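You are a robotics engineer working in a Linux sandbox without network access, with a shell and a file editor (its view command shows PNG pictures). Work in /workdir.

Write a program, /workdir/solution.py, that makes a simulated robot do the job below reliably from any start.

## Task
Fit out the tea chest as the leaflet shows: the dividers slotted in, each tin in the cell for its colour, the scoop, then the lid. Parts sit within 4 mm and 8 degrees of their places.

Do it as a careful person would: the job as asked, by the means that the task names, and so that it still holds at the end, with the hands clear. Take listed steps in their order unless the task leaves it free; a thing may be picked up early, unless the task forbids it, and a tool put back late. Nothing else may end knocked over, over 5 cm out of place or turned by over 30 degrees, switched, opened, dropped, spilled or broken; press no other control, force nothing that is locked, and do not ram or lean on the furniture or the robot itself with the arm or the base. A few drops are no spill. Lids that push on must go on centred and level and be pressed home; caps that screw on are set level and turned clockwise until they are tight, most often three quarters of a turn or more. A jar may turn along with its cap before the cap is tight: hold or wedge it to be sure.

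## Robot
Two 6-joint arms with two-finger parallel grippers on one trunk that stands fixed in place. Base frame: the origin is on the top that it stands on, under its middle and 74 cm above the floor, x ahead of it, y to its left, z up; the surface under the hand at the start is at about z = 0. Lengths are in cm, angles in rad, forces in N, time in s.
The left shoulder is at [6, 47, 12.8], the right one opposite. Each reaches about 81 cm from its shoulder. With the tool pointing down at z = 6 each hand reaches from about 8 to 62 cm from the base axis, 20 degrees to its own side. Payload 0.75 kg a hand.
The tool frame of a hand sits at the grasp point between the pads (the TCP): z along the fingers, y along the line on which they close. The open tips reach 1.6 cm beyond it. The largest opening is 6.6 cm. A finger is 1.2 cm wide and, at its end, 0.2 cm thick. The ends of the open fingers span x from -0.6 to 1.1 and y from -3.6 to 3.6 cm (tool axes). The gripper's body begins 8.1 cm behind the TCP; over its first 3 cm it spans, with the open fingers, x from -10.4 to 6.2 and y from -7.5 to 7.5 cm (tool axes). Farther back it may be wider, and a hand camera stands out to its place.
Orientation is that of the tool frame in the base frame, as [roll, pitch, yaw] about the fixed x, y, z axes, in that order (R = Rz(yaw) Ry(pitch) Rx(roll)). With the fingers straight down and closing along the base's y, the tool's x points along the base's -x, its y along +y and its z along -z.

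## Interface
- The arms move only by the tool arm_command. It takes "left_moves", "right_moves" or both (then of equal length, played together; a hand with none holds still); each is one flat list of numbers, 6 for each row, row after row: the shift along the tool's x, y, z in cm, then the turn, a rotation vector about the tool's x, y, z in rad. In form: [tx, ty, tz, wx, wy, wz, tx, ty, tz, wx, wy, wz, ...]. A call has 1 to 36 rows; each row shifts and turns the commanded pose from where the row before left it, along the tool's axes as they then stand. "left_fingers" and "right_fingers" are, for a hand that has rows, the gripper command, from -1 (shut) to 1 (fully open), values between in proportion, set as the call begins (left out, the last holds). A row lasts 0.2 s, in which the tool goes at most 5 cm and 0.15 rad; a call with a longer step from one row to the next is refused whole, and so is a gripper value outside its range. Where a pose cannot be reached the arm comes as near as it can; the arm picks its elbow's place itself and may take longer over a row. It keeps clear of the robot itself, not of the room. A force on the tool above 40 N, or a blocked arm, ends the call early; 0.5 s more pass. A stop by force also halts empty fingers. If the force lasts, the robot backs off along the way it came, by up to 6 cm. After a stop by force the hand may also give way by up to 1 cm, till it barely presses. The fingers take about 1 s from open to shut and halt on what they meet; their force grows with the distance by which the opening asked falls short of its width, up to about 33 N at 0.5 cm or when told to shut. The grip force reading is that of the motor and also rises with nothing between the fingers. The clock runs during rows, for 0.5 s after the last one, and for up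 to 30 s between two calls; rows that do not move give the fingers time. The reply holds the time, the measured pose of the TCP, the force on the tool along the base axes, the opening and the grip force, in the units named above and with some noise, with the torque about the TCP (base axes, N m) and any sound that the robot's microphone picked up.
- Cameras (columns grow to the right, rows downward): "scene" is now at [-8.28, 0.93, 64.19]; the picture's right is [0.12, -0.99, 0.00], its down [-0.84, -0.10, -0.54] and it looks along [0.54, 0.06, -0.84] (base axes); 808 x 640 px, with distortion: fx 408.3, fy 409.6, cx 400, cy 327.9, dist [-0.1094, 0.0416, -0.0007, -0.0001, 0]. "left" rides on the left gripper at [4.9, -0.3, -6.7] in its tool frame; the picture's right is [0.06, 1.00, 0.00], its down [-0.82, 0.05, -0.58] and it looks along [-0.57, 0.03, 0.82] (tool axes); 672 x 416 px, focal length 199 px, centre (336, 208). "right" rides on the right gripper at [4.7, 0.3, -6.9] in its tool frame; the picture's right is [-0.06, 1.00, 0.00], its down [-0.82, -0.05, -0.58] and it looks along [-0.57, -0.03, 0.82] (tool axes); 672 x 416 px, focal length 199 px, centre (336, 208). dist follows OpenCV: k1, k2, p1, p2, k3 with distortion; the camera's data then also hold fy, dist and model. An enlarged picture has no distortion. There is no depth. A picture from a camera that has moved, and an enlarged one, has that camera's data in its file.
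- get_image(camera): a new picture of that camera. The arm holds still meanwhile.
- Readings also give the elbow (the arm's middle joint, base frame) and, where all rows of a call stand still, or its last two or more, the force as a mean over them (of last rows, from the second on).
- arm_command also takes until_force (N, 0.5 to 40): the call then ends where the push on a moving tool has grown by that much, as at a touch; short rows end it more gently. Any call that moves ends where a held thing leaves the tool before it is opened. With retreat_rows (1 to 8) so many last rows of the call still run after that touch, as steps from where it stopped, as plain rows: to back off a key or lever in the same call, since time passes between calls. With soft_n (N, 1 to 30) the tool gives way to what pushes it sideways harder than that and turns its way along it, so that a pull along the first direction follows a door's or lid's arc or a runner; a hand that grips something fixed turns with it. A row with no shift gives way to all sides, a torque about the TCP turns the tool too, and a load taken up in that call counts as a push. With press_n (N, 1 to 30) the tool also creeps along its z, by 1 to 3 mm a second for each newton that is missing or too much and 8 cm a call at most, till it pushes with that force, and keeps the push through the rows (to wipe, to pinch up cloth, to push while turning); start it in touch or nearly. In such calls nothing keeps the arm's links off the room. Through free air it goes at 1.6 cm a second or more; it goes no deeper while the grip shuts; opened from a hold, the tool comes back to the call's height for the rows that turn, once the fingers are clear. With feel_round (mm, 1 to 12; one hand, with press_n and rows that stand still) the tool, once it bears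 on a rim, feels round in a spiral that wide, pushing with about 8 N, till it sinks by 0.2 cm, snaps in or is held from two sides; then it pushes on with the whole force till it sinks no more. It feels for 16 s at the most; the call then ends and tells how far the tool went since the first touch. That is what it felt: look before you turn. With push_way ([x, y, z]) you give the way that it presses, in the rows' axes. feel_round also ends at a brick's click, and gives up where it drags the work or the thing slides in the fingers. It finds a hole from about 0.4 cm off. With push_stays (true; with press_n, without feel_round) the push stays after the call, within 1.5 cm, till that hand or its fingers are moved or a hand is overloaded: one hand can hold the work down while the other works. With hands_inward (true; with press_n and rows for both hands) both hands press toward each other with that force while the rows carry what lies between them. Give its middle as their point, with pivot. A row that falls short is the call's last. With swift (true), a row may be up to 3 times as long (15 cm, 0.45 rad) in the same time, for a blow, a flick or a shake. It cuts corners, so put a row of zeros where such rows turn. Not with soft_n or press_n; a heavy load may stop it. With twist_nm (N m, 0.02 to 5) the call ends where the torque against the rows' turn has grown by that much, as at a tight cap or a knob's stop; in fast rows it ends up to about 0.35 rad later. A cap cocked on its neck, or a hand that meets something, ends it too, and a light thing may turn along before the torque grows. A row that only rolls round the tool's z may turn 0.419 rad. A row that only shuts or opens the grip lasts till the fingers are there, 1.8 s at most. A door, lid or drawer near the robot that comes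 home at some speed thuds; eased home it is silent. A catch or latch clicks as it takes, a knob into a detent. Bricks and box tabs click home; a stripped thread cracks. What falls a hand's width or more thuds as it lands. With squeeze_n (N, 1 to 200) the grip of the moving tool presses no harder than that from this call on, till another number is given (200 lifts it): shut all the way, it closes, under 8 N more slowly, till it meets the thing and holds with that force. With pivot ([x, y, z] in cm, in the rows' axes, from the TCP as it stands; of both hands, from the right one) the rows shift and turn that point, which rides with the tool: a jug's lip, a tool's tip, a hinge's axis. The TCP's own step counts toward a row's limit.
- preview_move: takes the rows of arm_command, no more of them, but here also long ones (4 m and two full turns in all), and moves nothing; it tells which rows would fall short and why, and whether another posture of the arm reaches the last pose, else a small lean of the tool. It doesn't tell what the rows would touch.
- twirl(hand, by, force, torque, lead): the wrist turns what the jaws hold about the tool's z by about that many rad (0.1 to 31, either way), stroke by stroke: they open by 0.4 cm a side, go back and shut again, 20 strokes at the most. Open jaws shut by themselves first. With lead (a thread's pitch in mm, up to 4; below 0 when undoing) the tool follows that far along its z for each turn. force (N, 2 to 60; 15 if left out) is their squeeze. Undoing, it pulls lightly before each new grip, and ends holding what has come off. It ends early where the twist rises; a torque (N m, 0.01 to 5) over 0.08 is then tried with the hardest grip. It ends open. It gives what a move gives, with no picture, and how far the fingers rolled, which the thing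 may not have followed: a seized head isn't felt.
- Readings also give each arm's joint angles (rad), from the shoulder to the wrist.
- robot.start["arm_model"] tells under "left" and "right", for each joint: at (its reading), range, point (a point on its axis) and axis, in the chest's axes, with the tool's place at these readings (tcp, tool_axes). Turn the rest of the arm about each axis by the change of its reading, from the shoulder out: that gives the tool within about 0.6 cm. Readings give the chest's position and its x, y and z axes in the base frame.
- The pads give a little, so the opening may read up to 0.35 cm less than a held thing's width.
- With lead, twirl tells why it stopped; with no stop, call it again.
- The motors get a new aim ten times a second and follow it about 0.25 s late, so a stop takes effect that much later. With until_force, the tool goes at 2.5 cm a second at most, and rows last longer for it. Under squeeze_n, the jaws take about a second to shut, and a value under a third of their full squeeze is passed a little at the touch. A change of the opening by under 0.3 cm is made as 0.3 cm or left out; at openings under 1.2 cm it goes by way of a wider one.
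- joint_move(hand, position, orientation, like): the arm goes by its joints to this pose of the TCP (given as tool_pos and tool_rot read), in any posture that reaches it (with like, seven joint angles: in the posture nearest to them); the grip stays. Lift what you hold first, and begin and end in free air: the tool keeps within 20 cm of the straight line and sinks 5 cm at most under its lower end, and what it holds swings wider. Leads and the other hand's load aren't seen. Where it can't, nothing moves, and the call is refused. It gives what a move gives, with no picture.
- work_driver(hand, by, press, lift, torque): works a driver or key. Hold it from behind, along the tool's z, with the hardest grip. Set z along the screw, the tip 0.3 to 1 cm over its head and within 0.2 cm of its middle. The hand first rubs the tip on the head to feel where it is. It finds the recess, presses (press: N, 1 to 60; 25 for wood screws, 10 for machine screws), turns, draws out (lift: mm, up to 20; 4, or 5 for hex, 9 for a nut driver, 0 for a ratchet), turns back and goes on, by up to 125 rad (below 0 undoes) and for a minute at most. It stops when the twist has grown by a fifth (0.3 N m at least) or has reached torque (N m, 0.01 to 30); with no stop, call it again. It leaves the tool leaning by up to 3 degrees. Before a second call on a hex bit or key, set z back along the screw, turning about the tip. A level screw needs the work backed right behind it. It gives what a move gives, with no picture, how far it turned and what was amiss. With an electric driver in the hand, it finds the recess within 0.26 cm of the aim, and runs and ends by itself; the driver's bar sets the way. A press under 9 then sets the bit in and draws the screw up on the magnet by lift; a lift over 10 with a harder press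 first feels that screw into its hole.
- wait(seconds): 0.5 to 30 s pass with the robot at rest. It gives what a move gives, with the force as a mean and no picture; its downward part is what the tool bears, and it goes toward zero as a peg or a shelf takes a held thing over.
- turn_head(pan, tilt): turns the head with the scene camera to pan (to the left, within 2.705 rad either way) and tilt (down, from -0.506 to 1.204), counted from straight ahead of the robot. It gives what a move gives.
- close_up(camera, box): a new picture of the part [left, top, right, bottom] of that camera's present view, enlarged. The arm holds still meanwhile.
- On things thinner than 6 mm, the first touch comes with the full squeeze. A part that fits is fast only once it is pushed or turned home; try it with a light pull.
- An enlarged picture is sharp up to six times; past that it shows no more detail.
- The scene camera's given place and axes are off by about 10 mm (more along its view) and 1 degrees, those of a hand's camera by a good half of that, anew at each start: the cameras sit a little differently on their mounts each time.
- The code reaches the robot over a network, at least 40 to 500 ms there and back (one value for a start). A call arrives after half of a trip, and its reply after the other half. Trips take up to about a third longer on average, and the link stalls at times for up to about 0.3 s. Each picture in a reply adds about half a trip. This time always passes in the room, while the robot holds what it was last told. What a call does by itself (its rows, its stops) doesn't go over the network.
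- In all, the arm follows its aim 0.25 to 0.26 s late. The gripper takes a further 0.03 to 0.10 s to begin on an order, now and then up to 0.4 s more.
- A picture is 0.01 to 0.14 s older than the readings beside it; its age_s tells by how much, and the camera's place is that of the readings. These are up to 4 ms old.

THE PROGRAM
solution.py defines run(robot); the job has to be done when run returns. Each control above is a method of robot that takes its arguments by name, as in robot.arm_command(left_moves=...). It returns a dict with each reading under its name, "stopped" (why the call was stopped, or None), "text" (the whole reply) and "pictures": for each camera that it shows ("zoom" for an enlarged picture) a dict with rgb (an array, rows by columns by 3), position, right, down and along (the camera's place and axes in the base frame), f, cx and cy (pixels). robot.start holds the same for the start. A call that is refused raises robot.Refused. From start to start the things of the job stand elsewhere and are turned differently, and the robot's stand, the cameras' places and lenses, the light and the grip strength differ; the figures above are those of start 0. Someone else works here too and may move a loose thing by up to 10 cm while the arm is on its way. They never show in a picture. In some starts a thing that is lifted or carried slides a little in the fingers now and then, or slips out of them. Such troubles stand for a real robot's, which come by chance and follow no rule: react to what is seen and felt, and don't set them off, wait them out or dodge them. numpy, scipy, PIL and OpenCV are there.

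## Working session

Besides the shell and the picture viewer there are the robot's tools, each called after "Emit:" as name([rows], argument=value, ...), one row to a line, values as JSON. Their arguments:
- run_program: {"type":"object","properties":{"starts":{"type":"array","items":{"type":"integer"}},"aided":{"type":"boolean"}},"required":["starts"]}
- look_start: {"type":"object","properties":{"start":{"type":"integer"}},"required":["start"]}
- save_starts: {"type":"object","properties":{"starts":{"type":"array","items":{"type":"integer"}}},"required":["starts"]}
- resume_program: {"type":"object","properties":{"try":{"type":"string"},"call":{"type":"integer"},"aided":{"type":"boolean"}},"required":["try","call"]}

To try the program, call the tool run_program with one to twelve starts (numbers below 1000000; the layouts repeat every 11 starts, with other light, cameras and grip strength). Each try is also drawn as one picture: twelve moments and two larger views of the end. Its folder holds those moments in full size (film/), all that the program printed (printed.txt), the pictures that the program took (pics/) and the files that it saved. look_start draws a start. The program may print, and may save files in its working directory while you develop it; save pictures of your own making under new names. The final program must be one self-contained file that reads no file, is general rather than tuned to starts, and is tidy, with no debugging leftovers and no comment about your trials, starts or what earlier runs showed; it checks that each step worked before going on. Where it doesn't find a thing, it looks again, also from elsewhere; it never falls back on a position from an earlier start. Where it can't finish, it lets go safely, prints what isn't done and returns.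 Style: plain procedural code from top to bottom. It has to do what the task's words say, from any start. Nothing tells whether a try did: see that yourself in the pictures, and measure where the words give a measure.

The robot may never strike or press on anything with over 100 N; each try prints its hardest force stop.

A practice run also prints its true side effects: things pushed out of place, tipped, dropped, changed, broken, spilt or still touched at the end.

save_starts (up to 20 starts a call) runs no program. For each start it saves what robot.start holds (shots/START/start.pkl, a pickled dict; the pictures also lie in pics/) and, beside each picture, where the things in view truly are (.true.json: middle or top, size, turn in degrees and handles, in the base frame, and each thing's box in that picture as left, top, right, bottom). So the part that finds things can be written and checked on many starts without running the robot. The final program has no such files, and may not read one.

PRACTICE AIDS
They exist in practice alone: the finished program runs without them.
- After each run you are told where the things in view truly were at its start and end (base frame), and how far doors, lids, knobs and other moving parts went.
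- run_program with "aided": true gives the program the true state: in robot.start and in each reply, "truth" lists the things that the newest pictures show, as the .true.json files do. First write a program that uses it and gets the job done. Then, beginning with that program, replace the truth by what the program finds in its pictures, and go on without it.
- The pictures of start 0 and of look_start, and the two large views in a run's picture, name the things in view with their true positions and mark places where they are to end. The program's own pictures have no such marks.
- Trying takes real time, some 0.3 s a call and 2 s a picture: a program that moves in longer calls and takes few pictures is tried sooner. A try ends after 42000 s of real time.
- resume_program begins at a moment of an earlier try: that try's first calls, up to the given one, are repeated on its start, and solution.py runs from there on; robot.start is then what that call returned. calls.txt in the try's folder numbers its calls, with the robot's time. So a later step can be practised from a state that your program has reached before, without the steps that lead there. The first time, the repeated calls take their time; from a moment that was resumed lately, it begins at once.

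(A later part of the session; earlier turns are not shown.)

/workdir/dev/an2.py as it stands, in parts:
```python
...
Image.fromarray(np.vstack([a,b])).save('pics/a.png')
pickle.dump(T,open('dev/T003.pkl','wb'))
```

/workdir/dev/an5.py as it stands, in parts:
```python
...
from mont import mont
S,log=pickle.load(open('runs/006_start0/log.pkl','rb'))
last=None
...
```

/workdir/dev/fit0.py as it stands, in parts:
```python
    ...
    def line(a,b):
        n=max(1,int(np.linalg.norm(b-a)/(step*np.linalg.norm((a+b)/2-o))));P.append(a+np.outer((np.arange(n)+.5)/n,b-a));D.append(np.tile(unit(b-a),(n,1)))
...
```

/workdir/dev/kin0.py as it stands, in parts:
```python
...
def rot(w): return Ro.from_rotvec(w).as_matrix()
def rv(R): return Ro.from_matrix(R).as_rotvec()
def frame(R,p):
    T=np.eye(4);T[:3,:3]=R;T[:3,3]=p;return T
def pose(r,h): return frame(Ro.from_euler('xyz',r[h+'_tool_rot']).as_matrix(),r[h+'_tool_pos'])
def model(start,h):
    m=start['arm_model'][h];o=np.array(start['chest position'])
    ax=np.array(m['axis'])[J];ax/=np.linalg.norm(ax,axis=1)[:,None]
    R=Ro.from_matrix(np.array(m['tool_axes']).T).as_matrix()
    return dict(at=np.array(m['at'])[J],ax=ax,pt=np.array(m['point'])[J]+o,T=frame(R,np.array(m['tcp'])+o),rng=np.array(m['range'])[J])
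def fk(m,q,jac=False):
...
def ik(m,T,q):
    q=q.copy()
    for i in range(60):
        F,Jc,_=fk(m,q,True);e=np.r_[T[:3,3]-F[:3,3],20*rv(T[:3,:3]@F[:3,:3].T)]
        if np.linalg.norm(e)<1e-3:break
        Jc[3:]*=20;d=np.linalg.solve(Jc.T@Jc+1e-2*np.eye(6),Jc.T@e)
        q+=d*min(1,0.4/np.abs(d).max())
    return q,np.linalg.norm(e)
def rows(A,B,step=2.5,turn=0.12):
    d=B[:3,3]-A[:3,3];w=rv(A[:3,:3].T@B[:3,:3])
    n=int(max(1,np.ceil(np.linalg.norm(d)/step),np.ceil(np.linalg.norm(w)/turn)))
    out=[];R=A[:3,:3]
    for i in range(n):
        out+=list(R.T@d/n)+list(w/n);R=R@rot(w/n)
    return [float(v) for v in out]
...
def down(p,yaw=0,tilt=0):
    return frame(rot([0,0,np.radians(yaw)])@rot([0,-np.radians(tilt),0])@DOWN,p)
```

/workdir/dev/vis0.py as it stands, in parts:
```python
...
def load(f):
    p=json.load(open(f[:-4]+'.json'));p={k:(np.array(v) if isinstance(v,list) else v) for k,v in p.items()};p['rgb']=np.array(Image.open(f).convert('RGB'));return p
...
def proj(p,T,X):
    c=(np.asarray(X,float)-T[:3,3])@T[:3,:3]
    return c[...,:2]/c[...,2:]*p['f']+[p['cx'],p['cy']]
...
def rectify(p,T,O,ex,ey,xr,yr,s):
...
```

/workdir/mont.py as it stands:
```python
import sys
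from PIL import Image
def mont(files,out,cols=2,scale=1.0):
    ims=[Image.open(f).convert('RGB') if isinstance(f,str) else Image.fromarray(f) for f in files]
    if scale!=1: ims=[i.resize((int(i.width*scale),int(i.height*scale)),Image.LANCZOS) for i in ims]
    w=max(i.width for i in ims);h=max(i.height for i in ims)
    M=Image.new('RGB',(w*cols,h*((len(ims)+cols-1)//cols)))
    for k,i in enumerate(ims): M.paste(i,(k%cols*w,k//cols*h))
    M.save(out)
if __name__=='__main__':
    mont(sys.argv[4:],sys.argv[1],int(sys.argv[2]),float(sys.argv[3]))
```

View /workdir/pics/a.png

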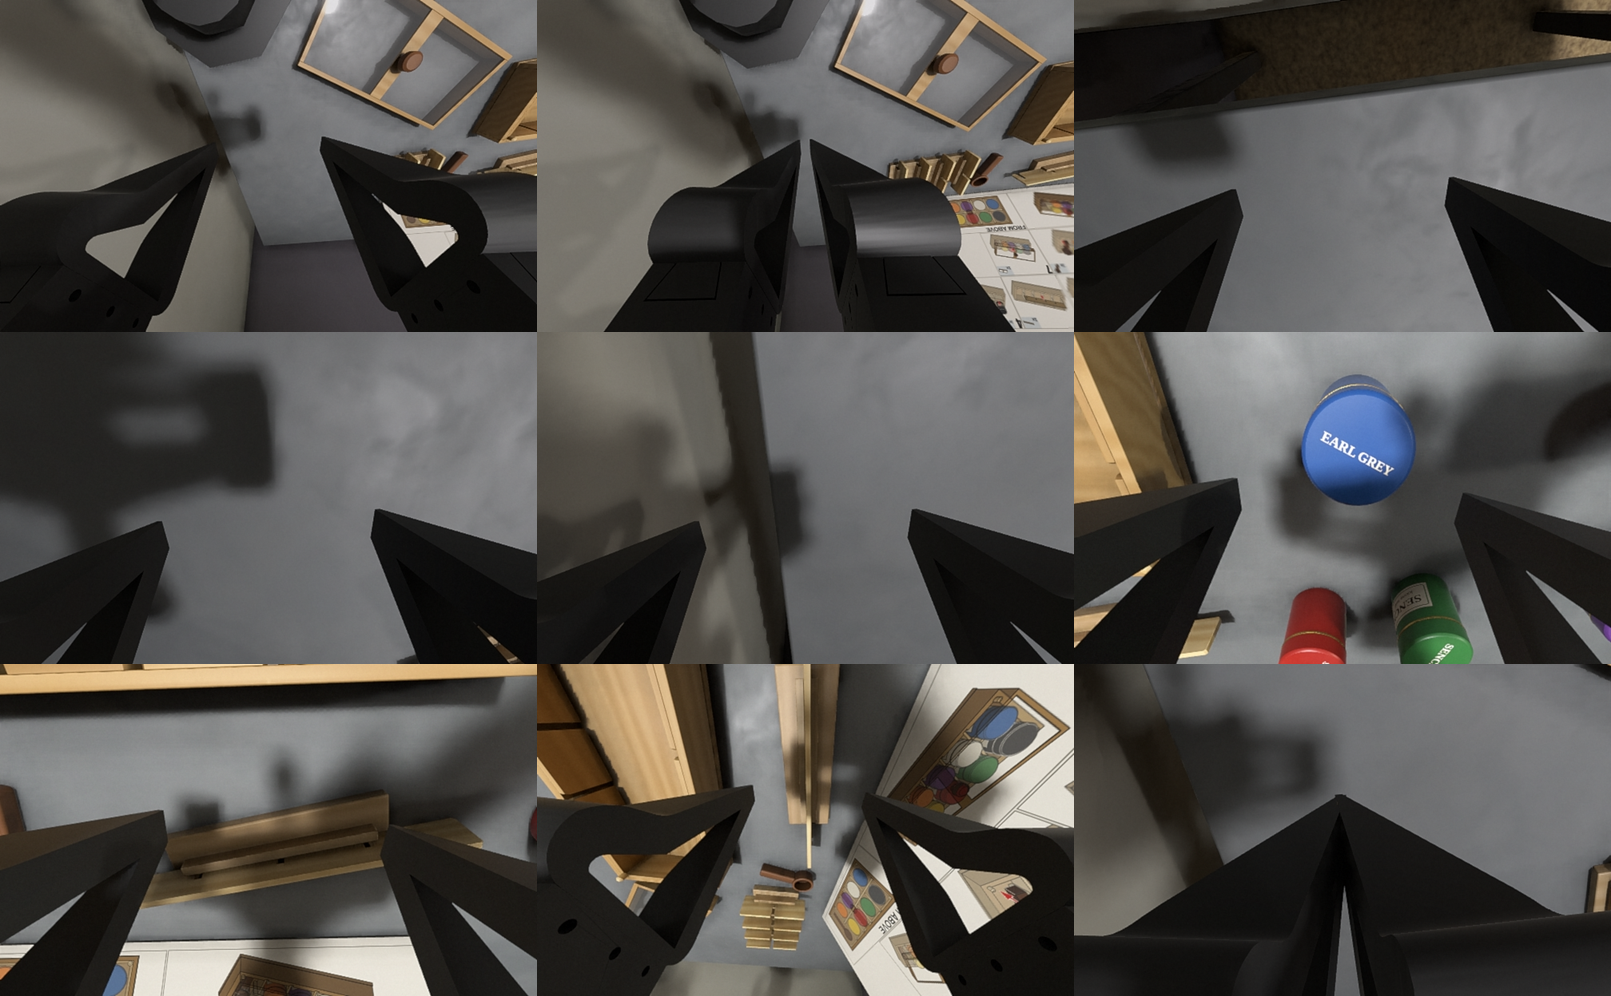

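```bash
cd /workdir
cat > dev/an6.py <<'EOF'
import sys; sys.path.insert(0,'dev'); sys.path.insert(0,'.')
from vis0 import *
from mont import mont
np.set_printoptions(precision=2,suppress=True,linewidth=170)
S,log=pickle.load(open('runs/006_start0/log.pkl','rb'))
print(log[0]['r']['right_joint angles'],log[0]['r']['right_elbow'],log[0]['r']['left_joint angles'])
T=pickle.load(open('dev/T003.pkl','rb'))
p=log[0]['p'];print(p['f'],p['cx'],p['cy'])
xs=np.arange(90,-25,-0.2);ys=np.arange(90,-80,-0.2);X=np.dstack([xs[:,None]+0*ys,0*xs[:,None]+ys,np.zeros((len(xs),len(ys)))])
uv=proj(p,T,X).astype(np.float32);im=cv2.remap(p['rgb'],uv[...,0],uv[...,1],1)
for x in range(-20,90,10): cv2.line(im,(0,(90-x)*5),(850,(90-x)*5),(0,255,255),1);cv2.putText(im,str(x),(2,(90-x)*5-2),0,.4,(0,255,255))
for y in range(-70,90,10): cv2.line(im,((90-y)*5,0),((90-y)*5,600),(0,255,255),1);cv2.putText(im,str(y),((90-y)*5+2,12),0,.4,(0,255,255))
# long divider frontal
a=np.radians(-79);e=np.array([np.cos(a),np.sin(a),0]);n=np.array([-np.sin(a),np.cos(a),0])
b=rectify(log[1]['p'],T,np.array([45.6,12.5,0])-0.2*n,e,[0,0,-1],(-11.6,11.6),(-5.4,0.5),66)
c=rectify(log[1]['p'],T,np.array([45.6,12.5,1.2]),e,-n,(-11.6,11.6),(-2.5,3.5),66)
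W=np.zeros((575+b.shape[0]+c.shape[0],b.shape[1],3),np.uint8);W[:575,:850]=im[:575,:850];W[575:575+b.shape[0]]=b;W[575+b.shape[0]:]=c
a=np.radians(-103);e=np.array([np.cos(a),np.sin(a),0]);n=np.array([-np.sin(a),np.cos(a),0])
d=rectify(log[2]['p'],T,np.array([45.3,-4.8,2.0]),e,-n,(-3,3),(-5,6.4),50);W[:570,860:1160]=d[:570,:300]
d=rectify(log[2]['p'],T,np.array([45.3,-4.8,0]),e,-n,(-3,3),(-6.4,5),50);W[:570,1170:1470]=d[:570,:300]
Image.fromarray(W).save('pics/a.png')
EOF
python3 dev/an6.py
```

```text
[0.351, -0.684, 0.0, 2.129, -0.01, 1.712, 0.391] [-7.49, -51.89, 39.8] [0.71, -0.836, 0.0, 2.147, 0.0, 1.819, 0.712]
379.6 399.6 326.4
```

View /workdir/pics/a.png

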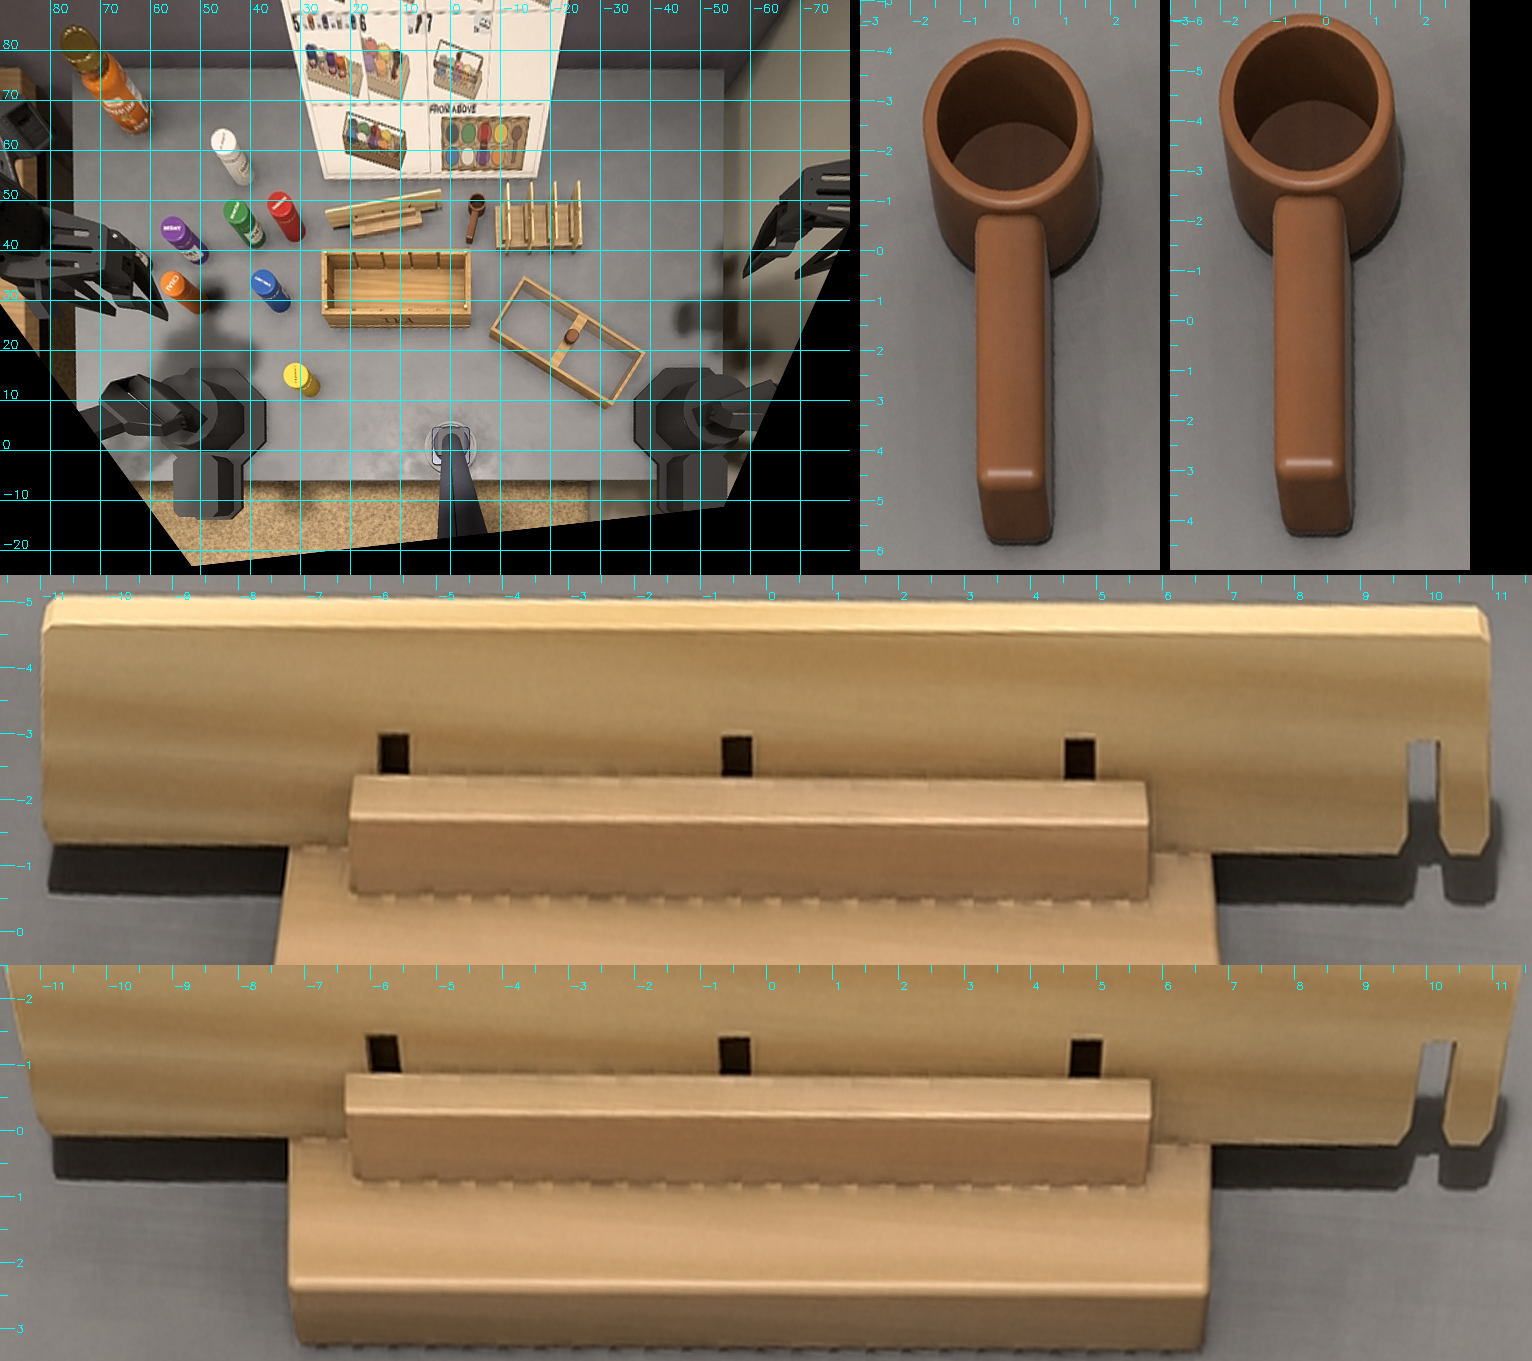

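```bash
cd /workdir
cat > dev/an7.py <<'EOF'
import sys; sys.path.insert(0,'dev'); sys.path.insert(0,'.')
from vis0 import *
from mont import mont
S,log=pickle.load(open('runs/006_start0/log.pkl','rb'))
def br(i,g=0.5):
    im=(255*(log[i]['p']['rgb']/255.)**g).astype(np.uint8).copy()
    for x in range(0,672,50): cv2.line(im,(x,0),(x,6),(255,0,0));cv2.putText(im,str(x),(x,16),0,.33,(255,0,0))
    for y in range(0,416,50): cv2.line(im,(0,y),(6,y),(255,0,0));cv2.putText(im,str(y),(8,y+4),0,.33,(255,0,0))
    return im
p=load('runs/003_start0/pics/005_zoom.png')
src=np.float32([(957-808,937-641),(1496-808,979-641),(1455-808,1210-641),(934-808,1167-641)]);s=22
dst=np.float32([(-13.9,-6.1),(13.9,-6.1),(13.9,6.1),(-13.9,6.1)])*s+np.float32([336,208])
im=cv2.warpPerspective(p['rgb'],cv2.getPerspectiveTransform(src,dst),(672,416),flags=cv2.INTER_CUBIC)
for x in range(-14,15): cv2.line(im,(336+x*s,50),(336+x*s,66),(255,0,0));cv2.putText(im,str(x),(330+x*s,46),0,.3,(255,0,0))
for x,y,r in[(10.45,-2.65,1.7),(-10.45,-2.6,2.25),(5.15,2.6,2.25),(0,0,1.2)]: cv2.circle(im,(int((336+x*s-.5)*16),int((208+y*s-.5)*16)),int(r*s*16),(0,255,255),1,cv2.LINE_AA,4)
cv2.rectangle(im,(int(336+9.8*s),int(208-1*s)),(int(336+11.1*s),int(208+4.35*s)),(0,255,255))
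mont([br(6),br(10),br(7),br(11),br(16),im],'pics/a.png',2,1.15)
for i in (6,7): print({k:v for k,v in log[i]['p'].items() if k!='rgb'})
EOF
python3 dev/an7.py
```

```text
{'position': array([ 16.03, -40.91,  30.49]), 'right': array([ 0.1737,  0.9848, -0.0063]), 'down': array([ 0.8048, -0.1382,  0.5771]), 'along': array([ 0.5675, -0.1054, -0.8166]), 'f': 199.3, 'cx': 336.0, 'cy': 208.0, 'age_s': 0.03}
{'position': array([ 16.03, -40.91,  30.49]), 'right': array([ 0.1737,  0.9848, -0.0063]), 'down': array([ 0.8048, -0.1382,  0.5771]), 'along': array([ 0.5675, -0.1054, -0.8166]), 'f': 596.4, 'cx': 336.0, 'cy': 263.4, 'age_s': 0.044}
```

View /workdir/pics/a.png

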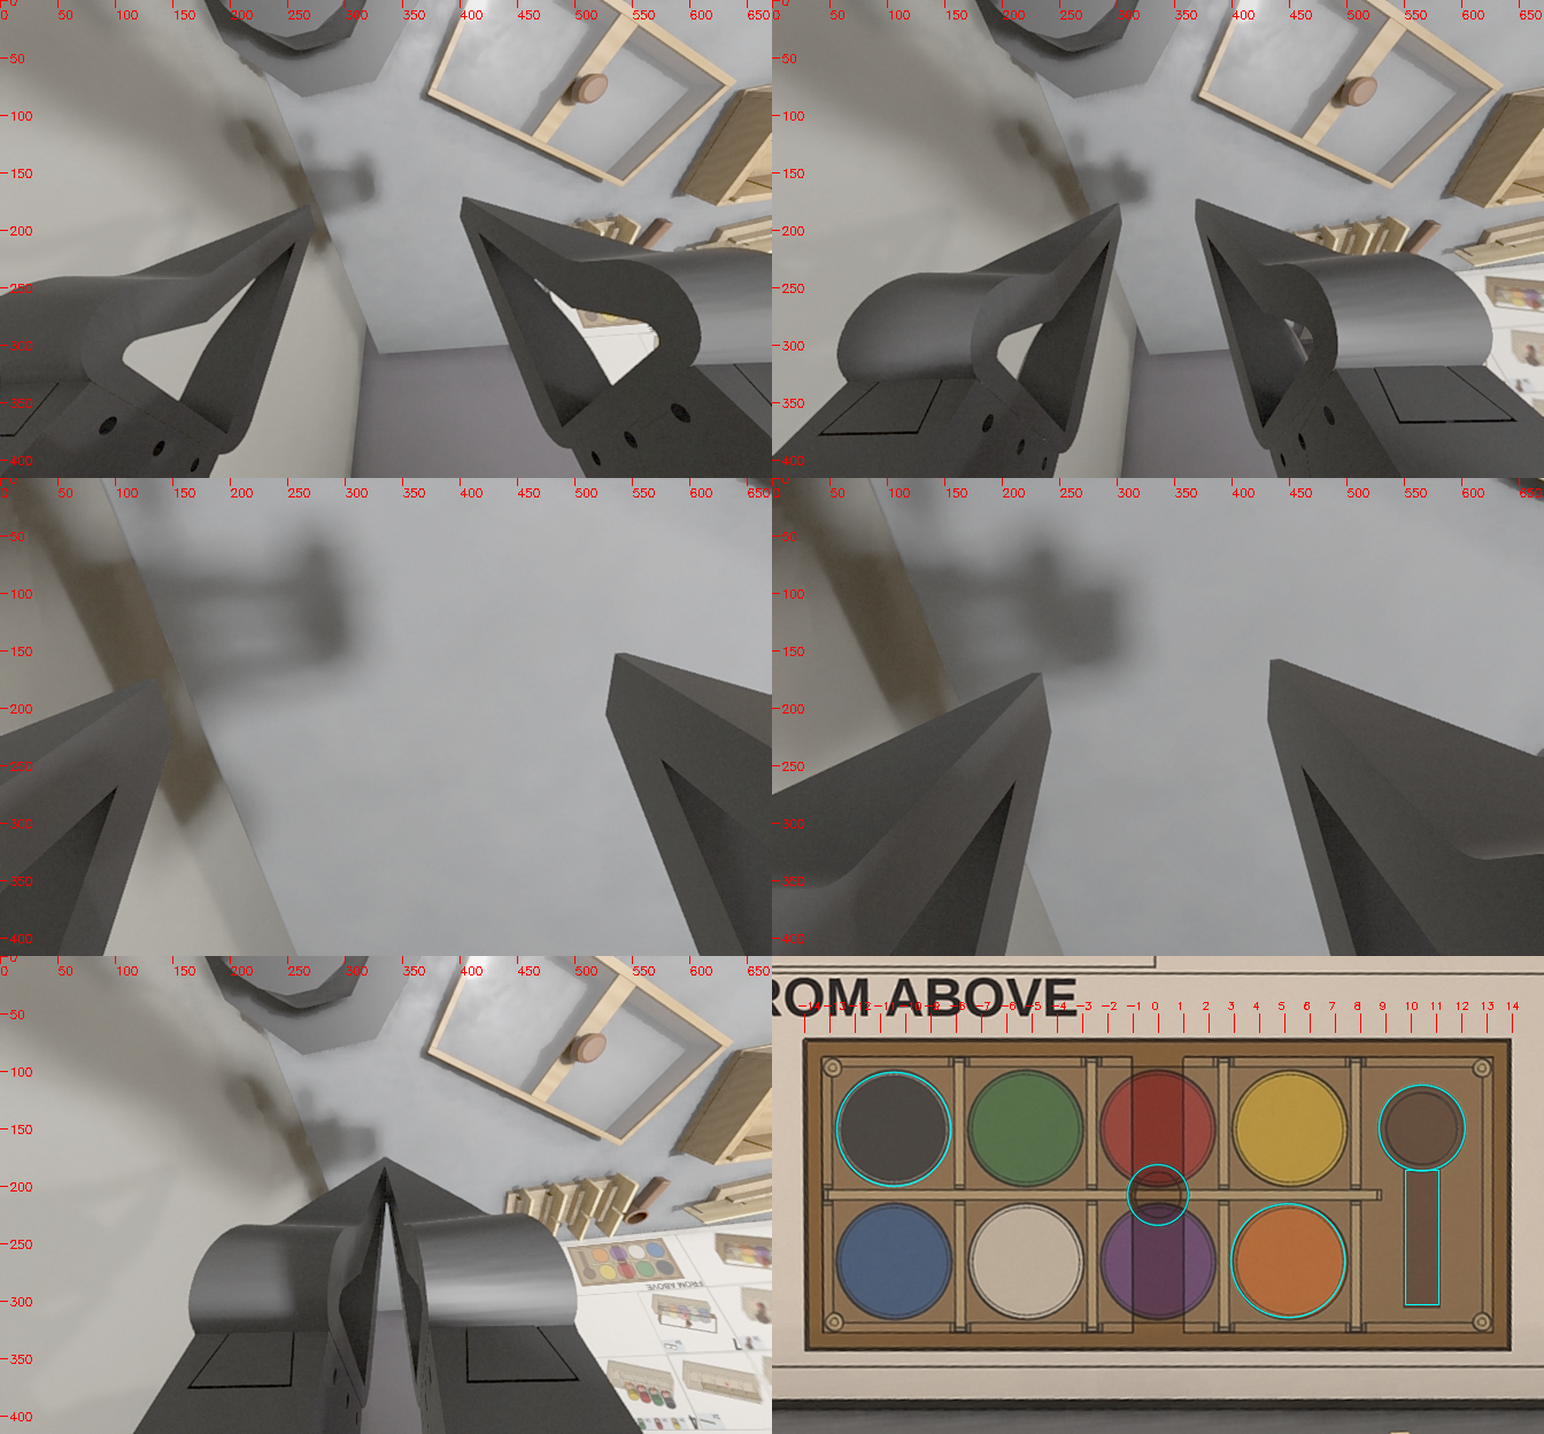

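```bash
cd /workdir
cat dev/kin0.py > solution.py; cat >> solution.py <<'EOF'
def run(robot):
    np.set_printoptions(precision=1,suppress=True,linewidth=200)
    S=robot.start;rng=np.random.default_rng(0);log=[]
    for h,T0 in(('right',down([28,-3,12],0,15)),('left',down([30,5,12],-45,10))):
        m=model(S,h);C=pose(S,h)
        r=robot.joint_move(hand=h,position=S[h+'_tool_pos'],orientation=S[h+'_tool_rot'],like=S[h+'_joint angles']);print(r['text'][:200].replace('\n',' '))
        q=ik(m,pose(r,h),m['at'])[0];qc=ik(m,C,q)[0]
        def send(path,still=1):
            nonlocal C,q,qc
            rr=[]
            for x in path:
                B=fk(m,x);rr+=rows(C,B,4.5,.14);C=B
            rr+=[0]*6*still
            while rr: r=robot.arm_command(**{h+'_moves':rr[:216]});rr=rr[216:];assert not r['stopped'],r['stopped']
            q0=q;qc=path[-1].copy();q=ik(m,pose(r,h),q)[0];log.append((h,qc.copy(),q.copy()));return q-q0
        def glide(g,n): return send([qc+(g-qc)*(1-np.cos(np.pi*i/n))/2 for i in range(1,n+1)])
        goal=ik(m,T0,q)[0];glide(goal,16)
        def err(goal):
            A,B=fk(m,q),fk(m,goal);return '%.2f/%.2f'%(np.linalg.norm(A[:3,3]-B[:3,3])*10,np.degrees(np.linalg.norm(rv(A[:3,:3]@B[:3,:3].T))))
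        # band scan: slow ramps
        for s in(1,-1,1,-1):
            for k in range(3):
                d=glide(qc+s*np.array([.008,.012,.012,.012,.012,.012]),3);print(h,'ramp',s,'moved',d*1e3,'lag',(qc-q)*1e3)
        band=np.array([[-4,-8,-8,-3,-3,-6],[4,8,8,3,3,6]])*1e-3
        for trial in range(7):
            goal=ik(m,frame(rot(rng.normal(size=3)*.006)@T0[:3,:3],T0[:3,3]+rng.normal(size=3)*.2),q)[0];out=[err(goal)]
            for it in range(4):
                need=goal-q;side=(need>0).astype(int);act=np.abs(need)>np.array([.3,.4,.6,1,1,1.5])*1e-3
                new=np.where(act,goal+band[side,range(6)],qc);d=glide(new,3)
                for j in range(6):
                    if act[j]:
                        if d[j]*np.sign(need[j])>3e-4: band[side[j],j]=qc[j]-q[j]
                        else: band[side[j],j]+=np.sign(need[j])*1e-3
                out.append(err(goal))
            print(h,'band',out,(goal-q)*1e3)
        print(band*1e3)
        bias=band.mean(0);half=(band[1]-band[0])/2
        for trial in range(5):
            goal=ik(m,frame(rot(rng.normal(size=3)*.006)@T0[:3,:3],T0[:3,3]+rng.normal(size=3)*.2),q)[0];out=[err(goal)]
            for it in range(2):
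                amp=np.linspace(1.7,0.7,8)*(-1)**np.arange(8)
                send([goal+bias+a*half for a in amp for _ in(0,1)]+[goal+bias]);out.append(err(goal));bias=bias+0.7*(goal-q)
            print(h,'dither',out,(goal-q)*1e3)
        glide(m['at'],16)
    pickle.dump(log,open('log.pkl','wb'))
EOF
```

```text
(no output)
```

Emit:
run_program(starts=[11])

```text
start 11: the program ran to its end; ended at 219 s after 106 calls; force stops 0; side effects: none; picture: runs/007_start11/film.png
truly, at the start (base frame, cm): short divider middle [43.8, -10.9, 2.9], turned 2.0 degrees; short divider middle [43.9, -15.3, 2.9], turned 2.0 degrees; short divider middle [44.0, -19.7, 2.9], turned 2.0 degrees; short divider middle [44.1, -24.1, 2.9], turned 2.0 degrees; long divider middle [45.6, 12.5, 2.9], turned -79.0 degrees; black tea tin middle [36.9, 61.3, 3.1], turned -42.0 degrees; green tea tin middle [42.4, 38.8, 3.1], turned -24.0 degrees; red tea tin middle [43.7, 30.9, 3.1], turned 131.0 degrees; yellow tea tin middle [12.9, 28.2, 3.1], turned -177.0 degrees; blue tea tin middle [29.7, 34.0, 3.1], turned 61.0 degrees; white tea tin middle [54.8, 40.9, 3.1], turned -14.0 degrees; purple tea tin middle [39.2, 50.1, 3.1], turned -91.0 degrees; orange tea tin middle [29.4, 50.2, 3.1], turned 143.0 degrees; tea scoop middle [45.3, -4.8, 1.0], turned -103.0 degrees; chest lid middle [20.5, -22.6, 2.7], turned -122.0 degrees; divider stand middle [44.0, -17.5, 1.2], turned -88.0 degrees
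truly, at the end (base frame, cm): short divider middle [43.8, -10.9, 2.9], turned 2.0 degrees; short divider middle [43.9, -15.3, 2.9], turned 2.0 degrees; short divider middle [44.0, -19.7, 2.9], turned 2.0 degrees; short divider middle [44.1, -24.1, 2.9], turned 2.0 degrees; long divider middle [45.6, 12.5, 2.9], turned -79.0 degrees; black tea tin middle [36.9, 61.3, 3.1], turned -42.0 degrees; green tea tin middle [42.4, 38.8, 3.1], turned -24.0 degrees; red tea tin middle [43.7, 30.9, 3.1], turned 131.0 degrees; yellow tea tin middle [12.9, 28.2, 3.1], turned -177.0 degrees; blue tea tin middle [29.7, 34.0, 3.1], turned 61.0 degrees; white tea tin middle [54.8, 40.9, 3.1], turned -14.0 degrees; purple tea tin middle [39.2, 50.1, 3.1], turned -91.0 degrees; orange tea tin middle [29.4, 50.2, 3.1], turned 143.0 degrees; tea scoop middle [45.3, -4.8, 1.0], turned -103.0 degrees; chest lid middle [20.5, -22.6, 2.7], turned -122.0 degrees; divider stand middle [44.0, -17.5, 1.2], turned -88.0 degrees
] left_wrist_force: [1.3, -0.1, 1.9] left_moment: [0.01, -0.04, -0.01] left_finger_gap: 6.6 left_grasp_force: 0.1
left ramp 1 moved [10.   9.7  3.   7.4  9.3 10.4] lag [ 5.7 -2.2 -9.1  3.6  5.3  6.8]
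left ramp 1 moved [ 8.8 18.   7.1 12.8 14.1 20.5] lag [ 4.9 -8.2 -4.2  2.8  3.1 -1.7]
left ramp 1 moved [ 8.  15.1 10.8 13.  12.2  7.7] lag [  4.9 -11.3  -3.    1.8   2.9   2.6]
left ramp -1 moved [ 0.5  0.8 -1.1 -5.3 -3.3 -8.5] lag [ -3.6 -24.  -14.   -4.9  -5.7  -0.9]
left ramp -1 moved [ -5.   -4.4 -10.6 -15.5 -13.9  -2.3] lag [ -6.6 -31.7 -15.3  -1.4  -3.8 -10.6]
left ramp -1 moved [ -8.2 -13.2 -10.  -12.1 -18.5 -14.8] lag [ -6.4 -30.4 -17.4  -1.3   2.7  -7.7]
left ramp 1 moved [ 0.7 -0.5  2.2 11.3 11.8  6.2] lag [  0.8 -17.9  -7.5  -0.6   2.9  -1.9]
left ramp 1 moved [ 4.9  4.1  1.  10.  19.2  4.1] lag [  4.  -10.1   3.4   1.4  -4.3   6. ]
left ramp 1 moved [ 7.9 13.6 10.5  8.9 11.1 17.1] lag [  4.  -11.7   4.9   4.5  -3.4   0.9]
left ramp -1 moved [ -0.5   0.2   0.9  -5.7 -12.   -7.3] lag [ -3.5 -23.9  -8.   -1.7  -3.4  -3.9]
left ramp -1 moved [ -5.8  -3.4  -4.1 -10.6  -7.2 -13.8] lag [ -5.7 -32.4 -15.8  -3.1  -8.2  -2.1]
left ramp -1 moved [ -8.  -11.1 -15.4 -12.6 -14.   -5.7] lag [ -5.7 -33.4 -12.5  -2.5  -6.3  -8.4]
left band ['22.66/2.85', '15.94/2.41', '0.22/0.18', '1.24/0.28', '11.67/1.36'] [ -1.6 -13.6 -14.8  -1.7   4.9   0.6]
left band ['8.27/1.56', '1.43/0.24', '1.07/0.28', '1.08/0.51', '1.09/0.44'] [-0.1  2.5 -1.5 -1.5  4.8  5.3]
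left band ['6.09/0.58', '1.37/0.46', '1.48/0.37', '0.26/0.35', '1.00/0.35'] [-0.4 -0.3 -1.1 -2.3 -1.4  5.5]
left band ['3.81/0.29', '1.09/0.32', '4.05/0.63', '1.35/0.48', '2.36/0.20'] [ 6.2  0.9  1.5 -4.2 -1.4  9.7]
left band ['3.46/0.90', '1.36/0.61', '1.57/0.43', '0.56/0.33', '0.86/0.29'] [-2.4  1.4 -4.3  2.5  6.   0. ]
left band ['2.21/0.95', '2.35/0.39', '3.55/0.36', '0.94/0.17', '3.17/0.30'] [-0.5  4.7  3.   1.4 -2.6 -0.9]
left band ['5.02/1.00', '2.25/0.41', '0.43/0.18', '1.58/0.29', '1.02/0.19'] [-1.2 -1.7  3.5 -0.3 -1.2 -4.3]
[[ -5.  -26.1 -19.3  -1.3  -1.9  -0.7]
 [  5.8  -6.   -7.2   0.1  -2.    5.6]]
left dither ['3.54/1.27', '2.13/0.18', '1.63/0.20'] [-1.3 -4.1  7.2  0.5 -2.  -4.6]
left dither ['6.16/0.87', '2.65/0.45', '2.44/0.49'] [2.2 0.  2.6 1.2 5.9 0.5]
left dither ['1.74/0.47', '2.24/0.43', '1.40/0.46'] [-2.9  1.7 -0.3  5.5  4.8 -4. ]
left dither ['7.22/1.15', '0.41/0.36', '2.94/0.26'] [ 3.   5.  -8.7  1.4 -0.2  1.1]
left dither ['5.32/1.18', '2.25/0.32', '2.63/0.41'] [-4.8 -0.8 -2.   2.2 -4.3 -6.9]
```

```bash
cd /workdir; grep -a "^right" runs/007_start11/printed.txt | cut -c1-130; head -c 400 runs/007_start11/printed.txt
cat dev/kin0.py > solution.py; cat >> solution.py <<'EOF'
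def run(robot):
    np.set_printoptions(precision=1,suppress=True,linewidth=200)
    S=robot.start;log=[]
    for h,T0 in(('left',down([30,5,12],-45,10)),):
        m=model(S,h);C=pose(S,h)
        q=ik(m,pose(S,h),m['at'])[0];qc=ik(m,C,q)[0]
        def send(path,still=1):
            nonlocal C,q,qc
            rr=[]
            for x in path:
                B=fk(m,x);rr+=rows(C,B,4.5,.14);C=B
            rr+=[0]*6*still
            while rr: r=robot.arm_command(**{h+'_moves':rr[:216]});rr=rr[216:];assert not r['stopped'],r['stopped']
            q0=q;qc=path[-1].copy();q=ik(m,pose(r,h),q)[0];log.append((h,qc.copy(),q.copy(),np.array(r[h+'_joint angles'])[J],r[h+'_wrist_force'],r['text']));return q-q0
        def glide(g,n,still=1): return send([qc+(g-qc)*(1-np.cos(np.pi*i/n))/2 for i in range(1,n+1)],still)
        goal=ik(m,T0,q)[0];glide(goal,16)
        for j in range(6):
            for s in [1]*10+[-1]*16+[1]*6: glide(qc+s*0.002*np.eye(6)[j],1,0)
        for k in range(6): send([qc],5)
    pickle.dump(log,open('log.pkl','wb'))
EOF
```

```text
right ramp 1 moved [ 5.6 11.7 -0.6 11.3  4.1 14.1] lag [ 8.1 -8.3 -3.3 -2.3  4.   2.9]
right ramp 1 moved [12.6  9.5 15.1 10.3 13.2 11.9] lag [ 3.5 -5.8 -6.4 -0.7  2.8  3.1]
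right ramp 1 moved [ 7.1 14.2  8.  11.5 15.9 13.8] lag [ 4.4 -8.  -2.3 -0.2 -1.1  1.2]
right ramp -1 moved [ 0.3 -0.4  0.8 -7.5 -9.5 -1.7] lag [ -3.9 -19.6 -15.1  -4.6  -3.6  -9.1]
right ramp -1 moved [ -5.9   1.4 -15.1 -13.6 -12.4 -16.4] lag [ -6.1 -32.9 -12.1  -3.   -3.2  -4.7]
right ramp -1 moved [ -9.  -11.1  -9.2  -9.6 -13.4 -12.5] lag [ -5.1 -33.9 -14.9  -5.4  -1.7  -4.2]
right ramp 1 moved [ 0.8 -0.8 -0.5  9.   8.4  2.3] lag [  2.1 -21.   -2.4  -2.4   1.9   5.5]
right ramp 1 moved [ 4.4  2.6 11.1  7.  13.  13.5] lag [  5.7 -11.6  -1.5   2.6   0.9   3.9]
right ramp 1 moved [ 7.  10.1 14.  17.5  7.4 12.2] lag [ 6.6 -9.7 -3.4 -3.   5.5  3.8]
right ramp -1 moved [  0.6   1.6  -4.3 -11.6  -6.7  -1.6] lag [ -2.  -23.3 -11.1  -3.4   0.2  -6.7]
right ramp -1 moved [ -3.5  -1.1 -11.1 -14.5 -11.  -15.4] lag [ -6.5 -34.2 -12.   -0.9  -0.9  -3.3]
right ramp -1 moved [ -8.7 -11.5  -7.9 -11.2  -9.5 -11.6] lag [ -5.8 -34.7 -16.1  -1.7  -3.4  -3.7]
right band ['23.34/3.11', '13.68/1.75', '1.75/0.42', '6.64/0.73', '1.87/0.43'] [ 0.  -6.8  8.7 -5.6 -4.  -2.9]
right band ['2.93/0.40', '3.31/0.53', '6.16/0.84', '2.40/0.34', '1.52/0.49'] [ 1.9  4.7 -2.7 -3.   6.3  5.8]
right band ['2.23/1.77', '2.21/0.43', '2.38/0.27', '1.56/0.32', '1.36/0.47'] [-0.5  5.  -4.2 -3.2  5.1 -4. ]
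right band ['5.08/0.83', '2.07/0.57', '3.06/0.27', '2.07/0.36', '0.59/0.40'] [-0.3 -1.7  4.3 -0.1 -7.8  5.2]
right band ['4.46/0.77', '1.60/0.34', '1.13/0.18', '2.38/0.23', '2.03/0.31'] [ 3.  -1.3 -1.   0.3 -2.4  1.6]
right band ['3.48/0.52', '2.03/0.28', '1.28/0.22', '1.01/0.18', '0.58/0.19'] [ 0.8 -3.4  5.  -2.8 -3.5  1.9]
right band ['4.67/0.43', '1.48/0.29', '0.78/0.09', '1.68/0.04', '1.48/0.17'] [ 0.6 -6.6 10.  -0.2 -5.3 -0.7]
right dither ['6.22/0.82', '2.13/0.23', '2.08/0.19'] [ 3.6  0.5  3.5 -1.2 -1.7  1.9]
right dither ['5.84/0.25', '1.15/0.24', '1.31/0.16'] [ 1.3  1.7 -1.5  1.8 -1.9  1. ]
right dither ['4.58/0.95', '1.36/0.25', '4.24/0.41'] [-6.1 -2.9 -5.6  1.   2.4 -2.5]
right dither ['4.73/0.88', '5.87/0.87', '1.34/0.20'] [-1.7 -1.4  1.1  0.4  3.3 -2.4]
right dither ['4.12/1.13', '1.79/0.42', '2.61/0.46'] [-1.   2.2 -6.6 -0.3 -3.4 -4.7]
time_s: 0.8 left_tool_pos: [37.95, 45.86, 26.94] left_tool_rot: [3.136, -0.021, -3.14] left_wrist_force: [-0.2, -1.2, -0.3] left_moment: [-0.03, -0.05, -0.02] left_finger_gap: 6.6 left_grasp_force: 0.
right ramp 1 moved [ 5.6 11.7 -0.6 11.3  4.1 14.1] lag [ 8.1 -8.3 -3.3 -2.3  4.   2.9]
right ramp 1 moved [12.6  9.5 15.1 10.3 13.2 11.9] lag [ 3.5 -5.8 -6.4 -0.7  2.8  3.1]
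right ramp 1 moved [ 7.1 
```

Emit:
run_program(starts=[11])

```text
start 11: the program ran to its end; ended at 173 s after 199 calls; force stops 0; side effects: none; picture: runs/008_start11/film.png
truly, at the start (base frame, cm): short divider middle [43.8, -10.9, 2.9], turned 2.0 degrees; short divider middle [43.9, -15.3, 2.9], turned 2.0 degrees; short divider middle [44.0, -19.7, 2.9], turned 2.0 degrees; short divider middle [44.1, -24.1, 2.9], turned 2.0 degrees; long divider middle [45.6, 12.5, 2.9], turned -79.0 degrees; black tea tin middle [36.9, 61.3, 3.1], turned -42.0 degrees; green tea tin middle [42.4, 38.8, 3.1], turned -24.0 degrees; red tea tin middle [43.7, 30.9, 3.1], turned 131.0 degrees; yellow tea tin middle [12.9, 28.2, 3.1], turned -177.0 degrees; blue tea tin middle [29.7, 34.0, 3.1], turned 61.0 degrees; white tea tin middle [54.8, 40.9, 3.1], turned -14.0 degrees; purple tea tin middle [39.2, 50.1, 3.1], turned -91.0 degrees; orange tea tin middle [29.4, 50.2, 3.1], turned 143.0 degrees; tea scoop middle [45.3, -4.8, 1.0], turned -103.0 degrees; chest lid middle [20.5, -22.6, 2.7], turned -122.0 degrees; divider stand middle [44.0, -17.5, 1.2], turned -88.0 degrees
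truly, at the end (base frame, cm): short divider middle [43.8, -10.9, 2.9], turned 2.0 degrees; short divider middle [43.9, -15.3, 2.9], turned 2.0 degrees; short divider middle [44.0, -19.7, 2.9], turned 2.0 degrees; short divider middle [44.1, -24.1, 2.9], turned 2.0 degrees; long divider middle [45.6, 12.5, 2.9], turned -79.0 degrees; black tea tin middle [36.9, 61.3, 3.1], turned -42.0 degrees; green tea tin middle [42.4, 38.8, 3.1], turned -24.0 degrees; red tea tin middle [43.7, 30.9, 3.1], turned 131.0 degrees; yellow tea tin middle [12.9, 28.2, 3.1], turned -177.0 degrees; blue tea tin middle [29.7, 34.0, 3.1], turned 61.0 degrees; white tea tin middle [54.8, 40.9, 3.1], turned -14.0 degrees; purple tea tin middle [39.2, 50.1, 3.1], turned -91.0 degrees; orange tea tin middle [29.4, 50.2, 3.1], turned 143.0 degrees; tea scoop middle [45.3, -4.8, 1.0], turned -103.0 degrees; chest lid middle [20.5, -22.6, 2.7], turned -122.0 degrees; tea chest middle [30.5, 10.0, 3.0], turned -90.0 degrees
```

```bash
cd /workdir; python3 -c "import matplotlib" ; cat > dev/an8.py <<'EOF'
import sys; sys.path.insert(0,'dev'); sys.path.insert(0,'.')
from kin0 import *
import cv2
log=pickle.load(open('runs/008_start11/log.pkl','rb'))
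qc=np.array([e[1] for e in log]);q=np.array([e[2] for e in log]);qr=np.array([e[3] for e in log])
im=np.full((900,1400,3),255,np.uint8)
for j in range(6):
    for k in range(-20,21,10): cv2.line(im,(0,int(75+150*j-k*3)),(1400,int(75+150*j-k*3)),(220,220,220))
    for Y,c in((qc-qc[0],(0,0,0)),(q-q[0],(0,0,255)),(qr-qr[0],(255,0,0))):
        cv2.polylines(im,[np.c_[np.arange(len(Y))*7,75+150*j-Y[:,j]*3000].astype(np.int32)],False,c,1,cv2.LINE_AA)
cv2.imwrite('pics/a.png',im);print((qc-q)[0]*1e3)
EOF
python3 dev/an8.py
```

```text
[ 4.43652189 -2.32004178 -9.86505552 13.39144851 -4.67105851  0.65323554]Traceback (most recent call last):
  File "<string>", line 1, in <module>
    import matplotlib
ModuleNotFoundError: No module named 'matplotlib'
```

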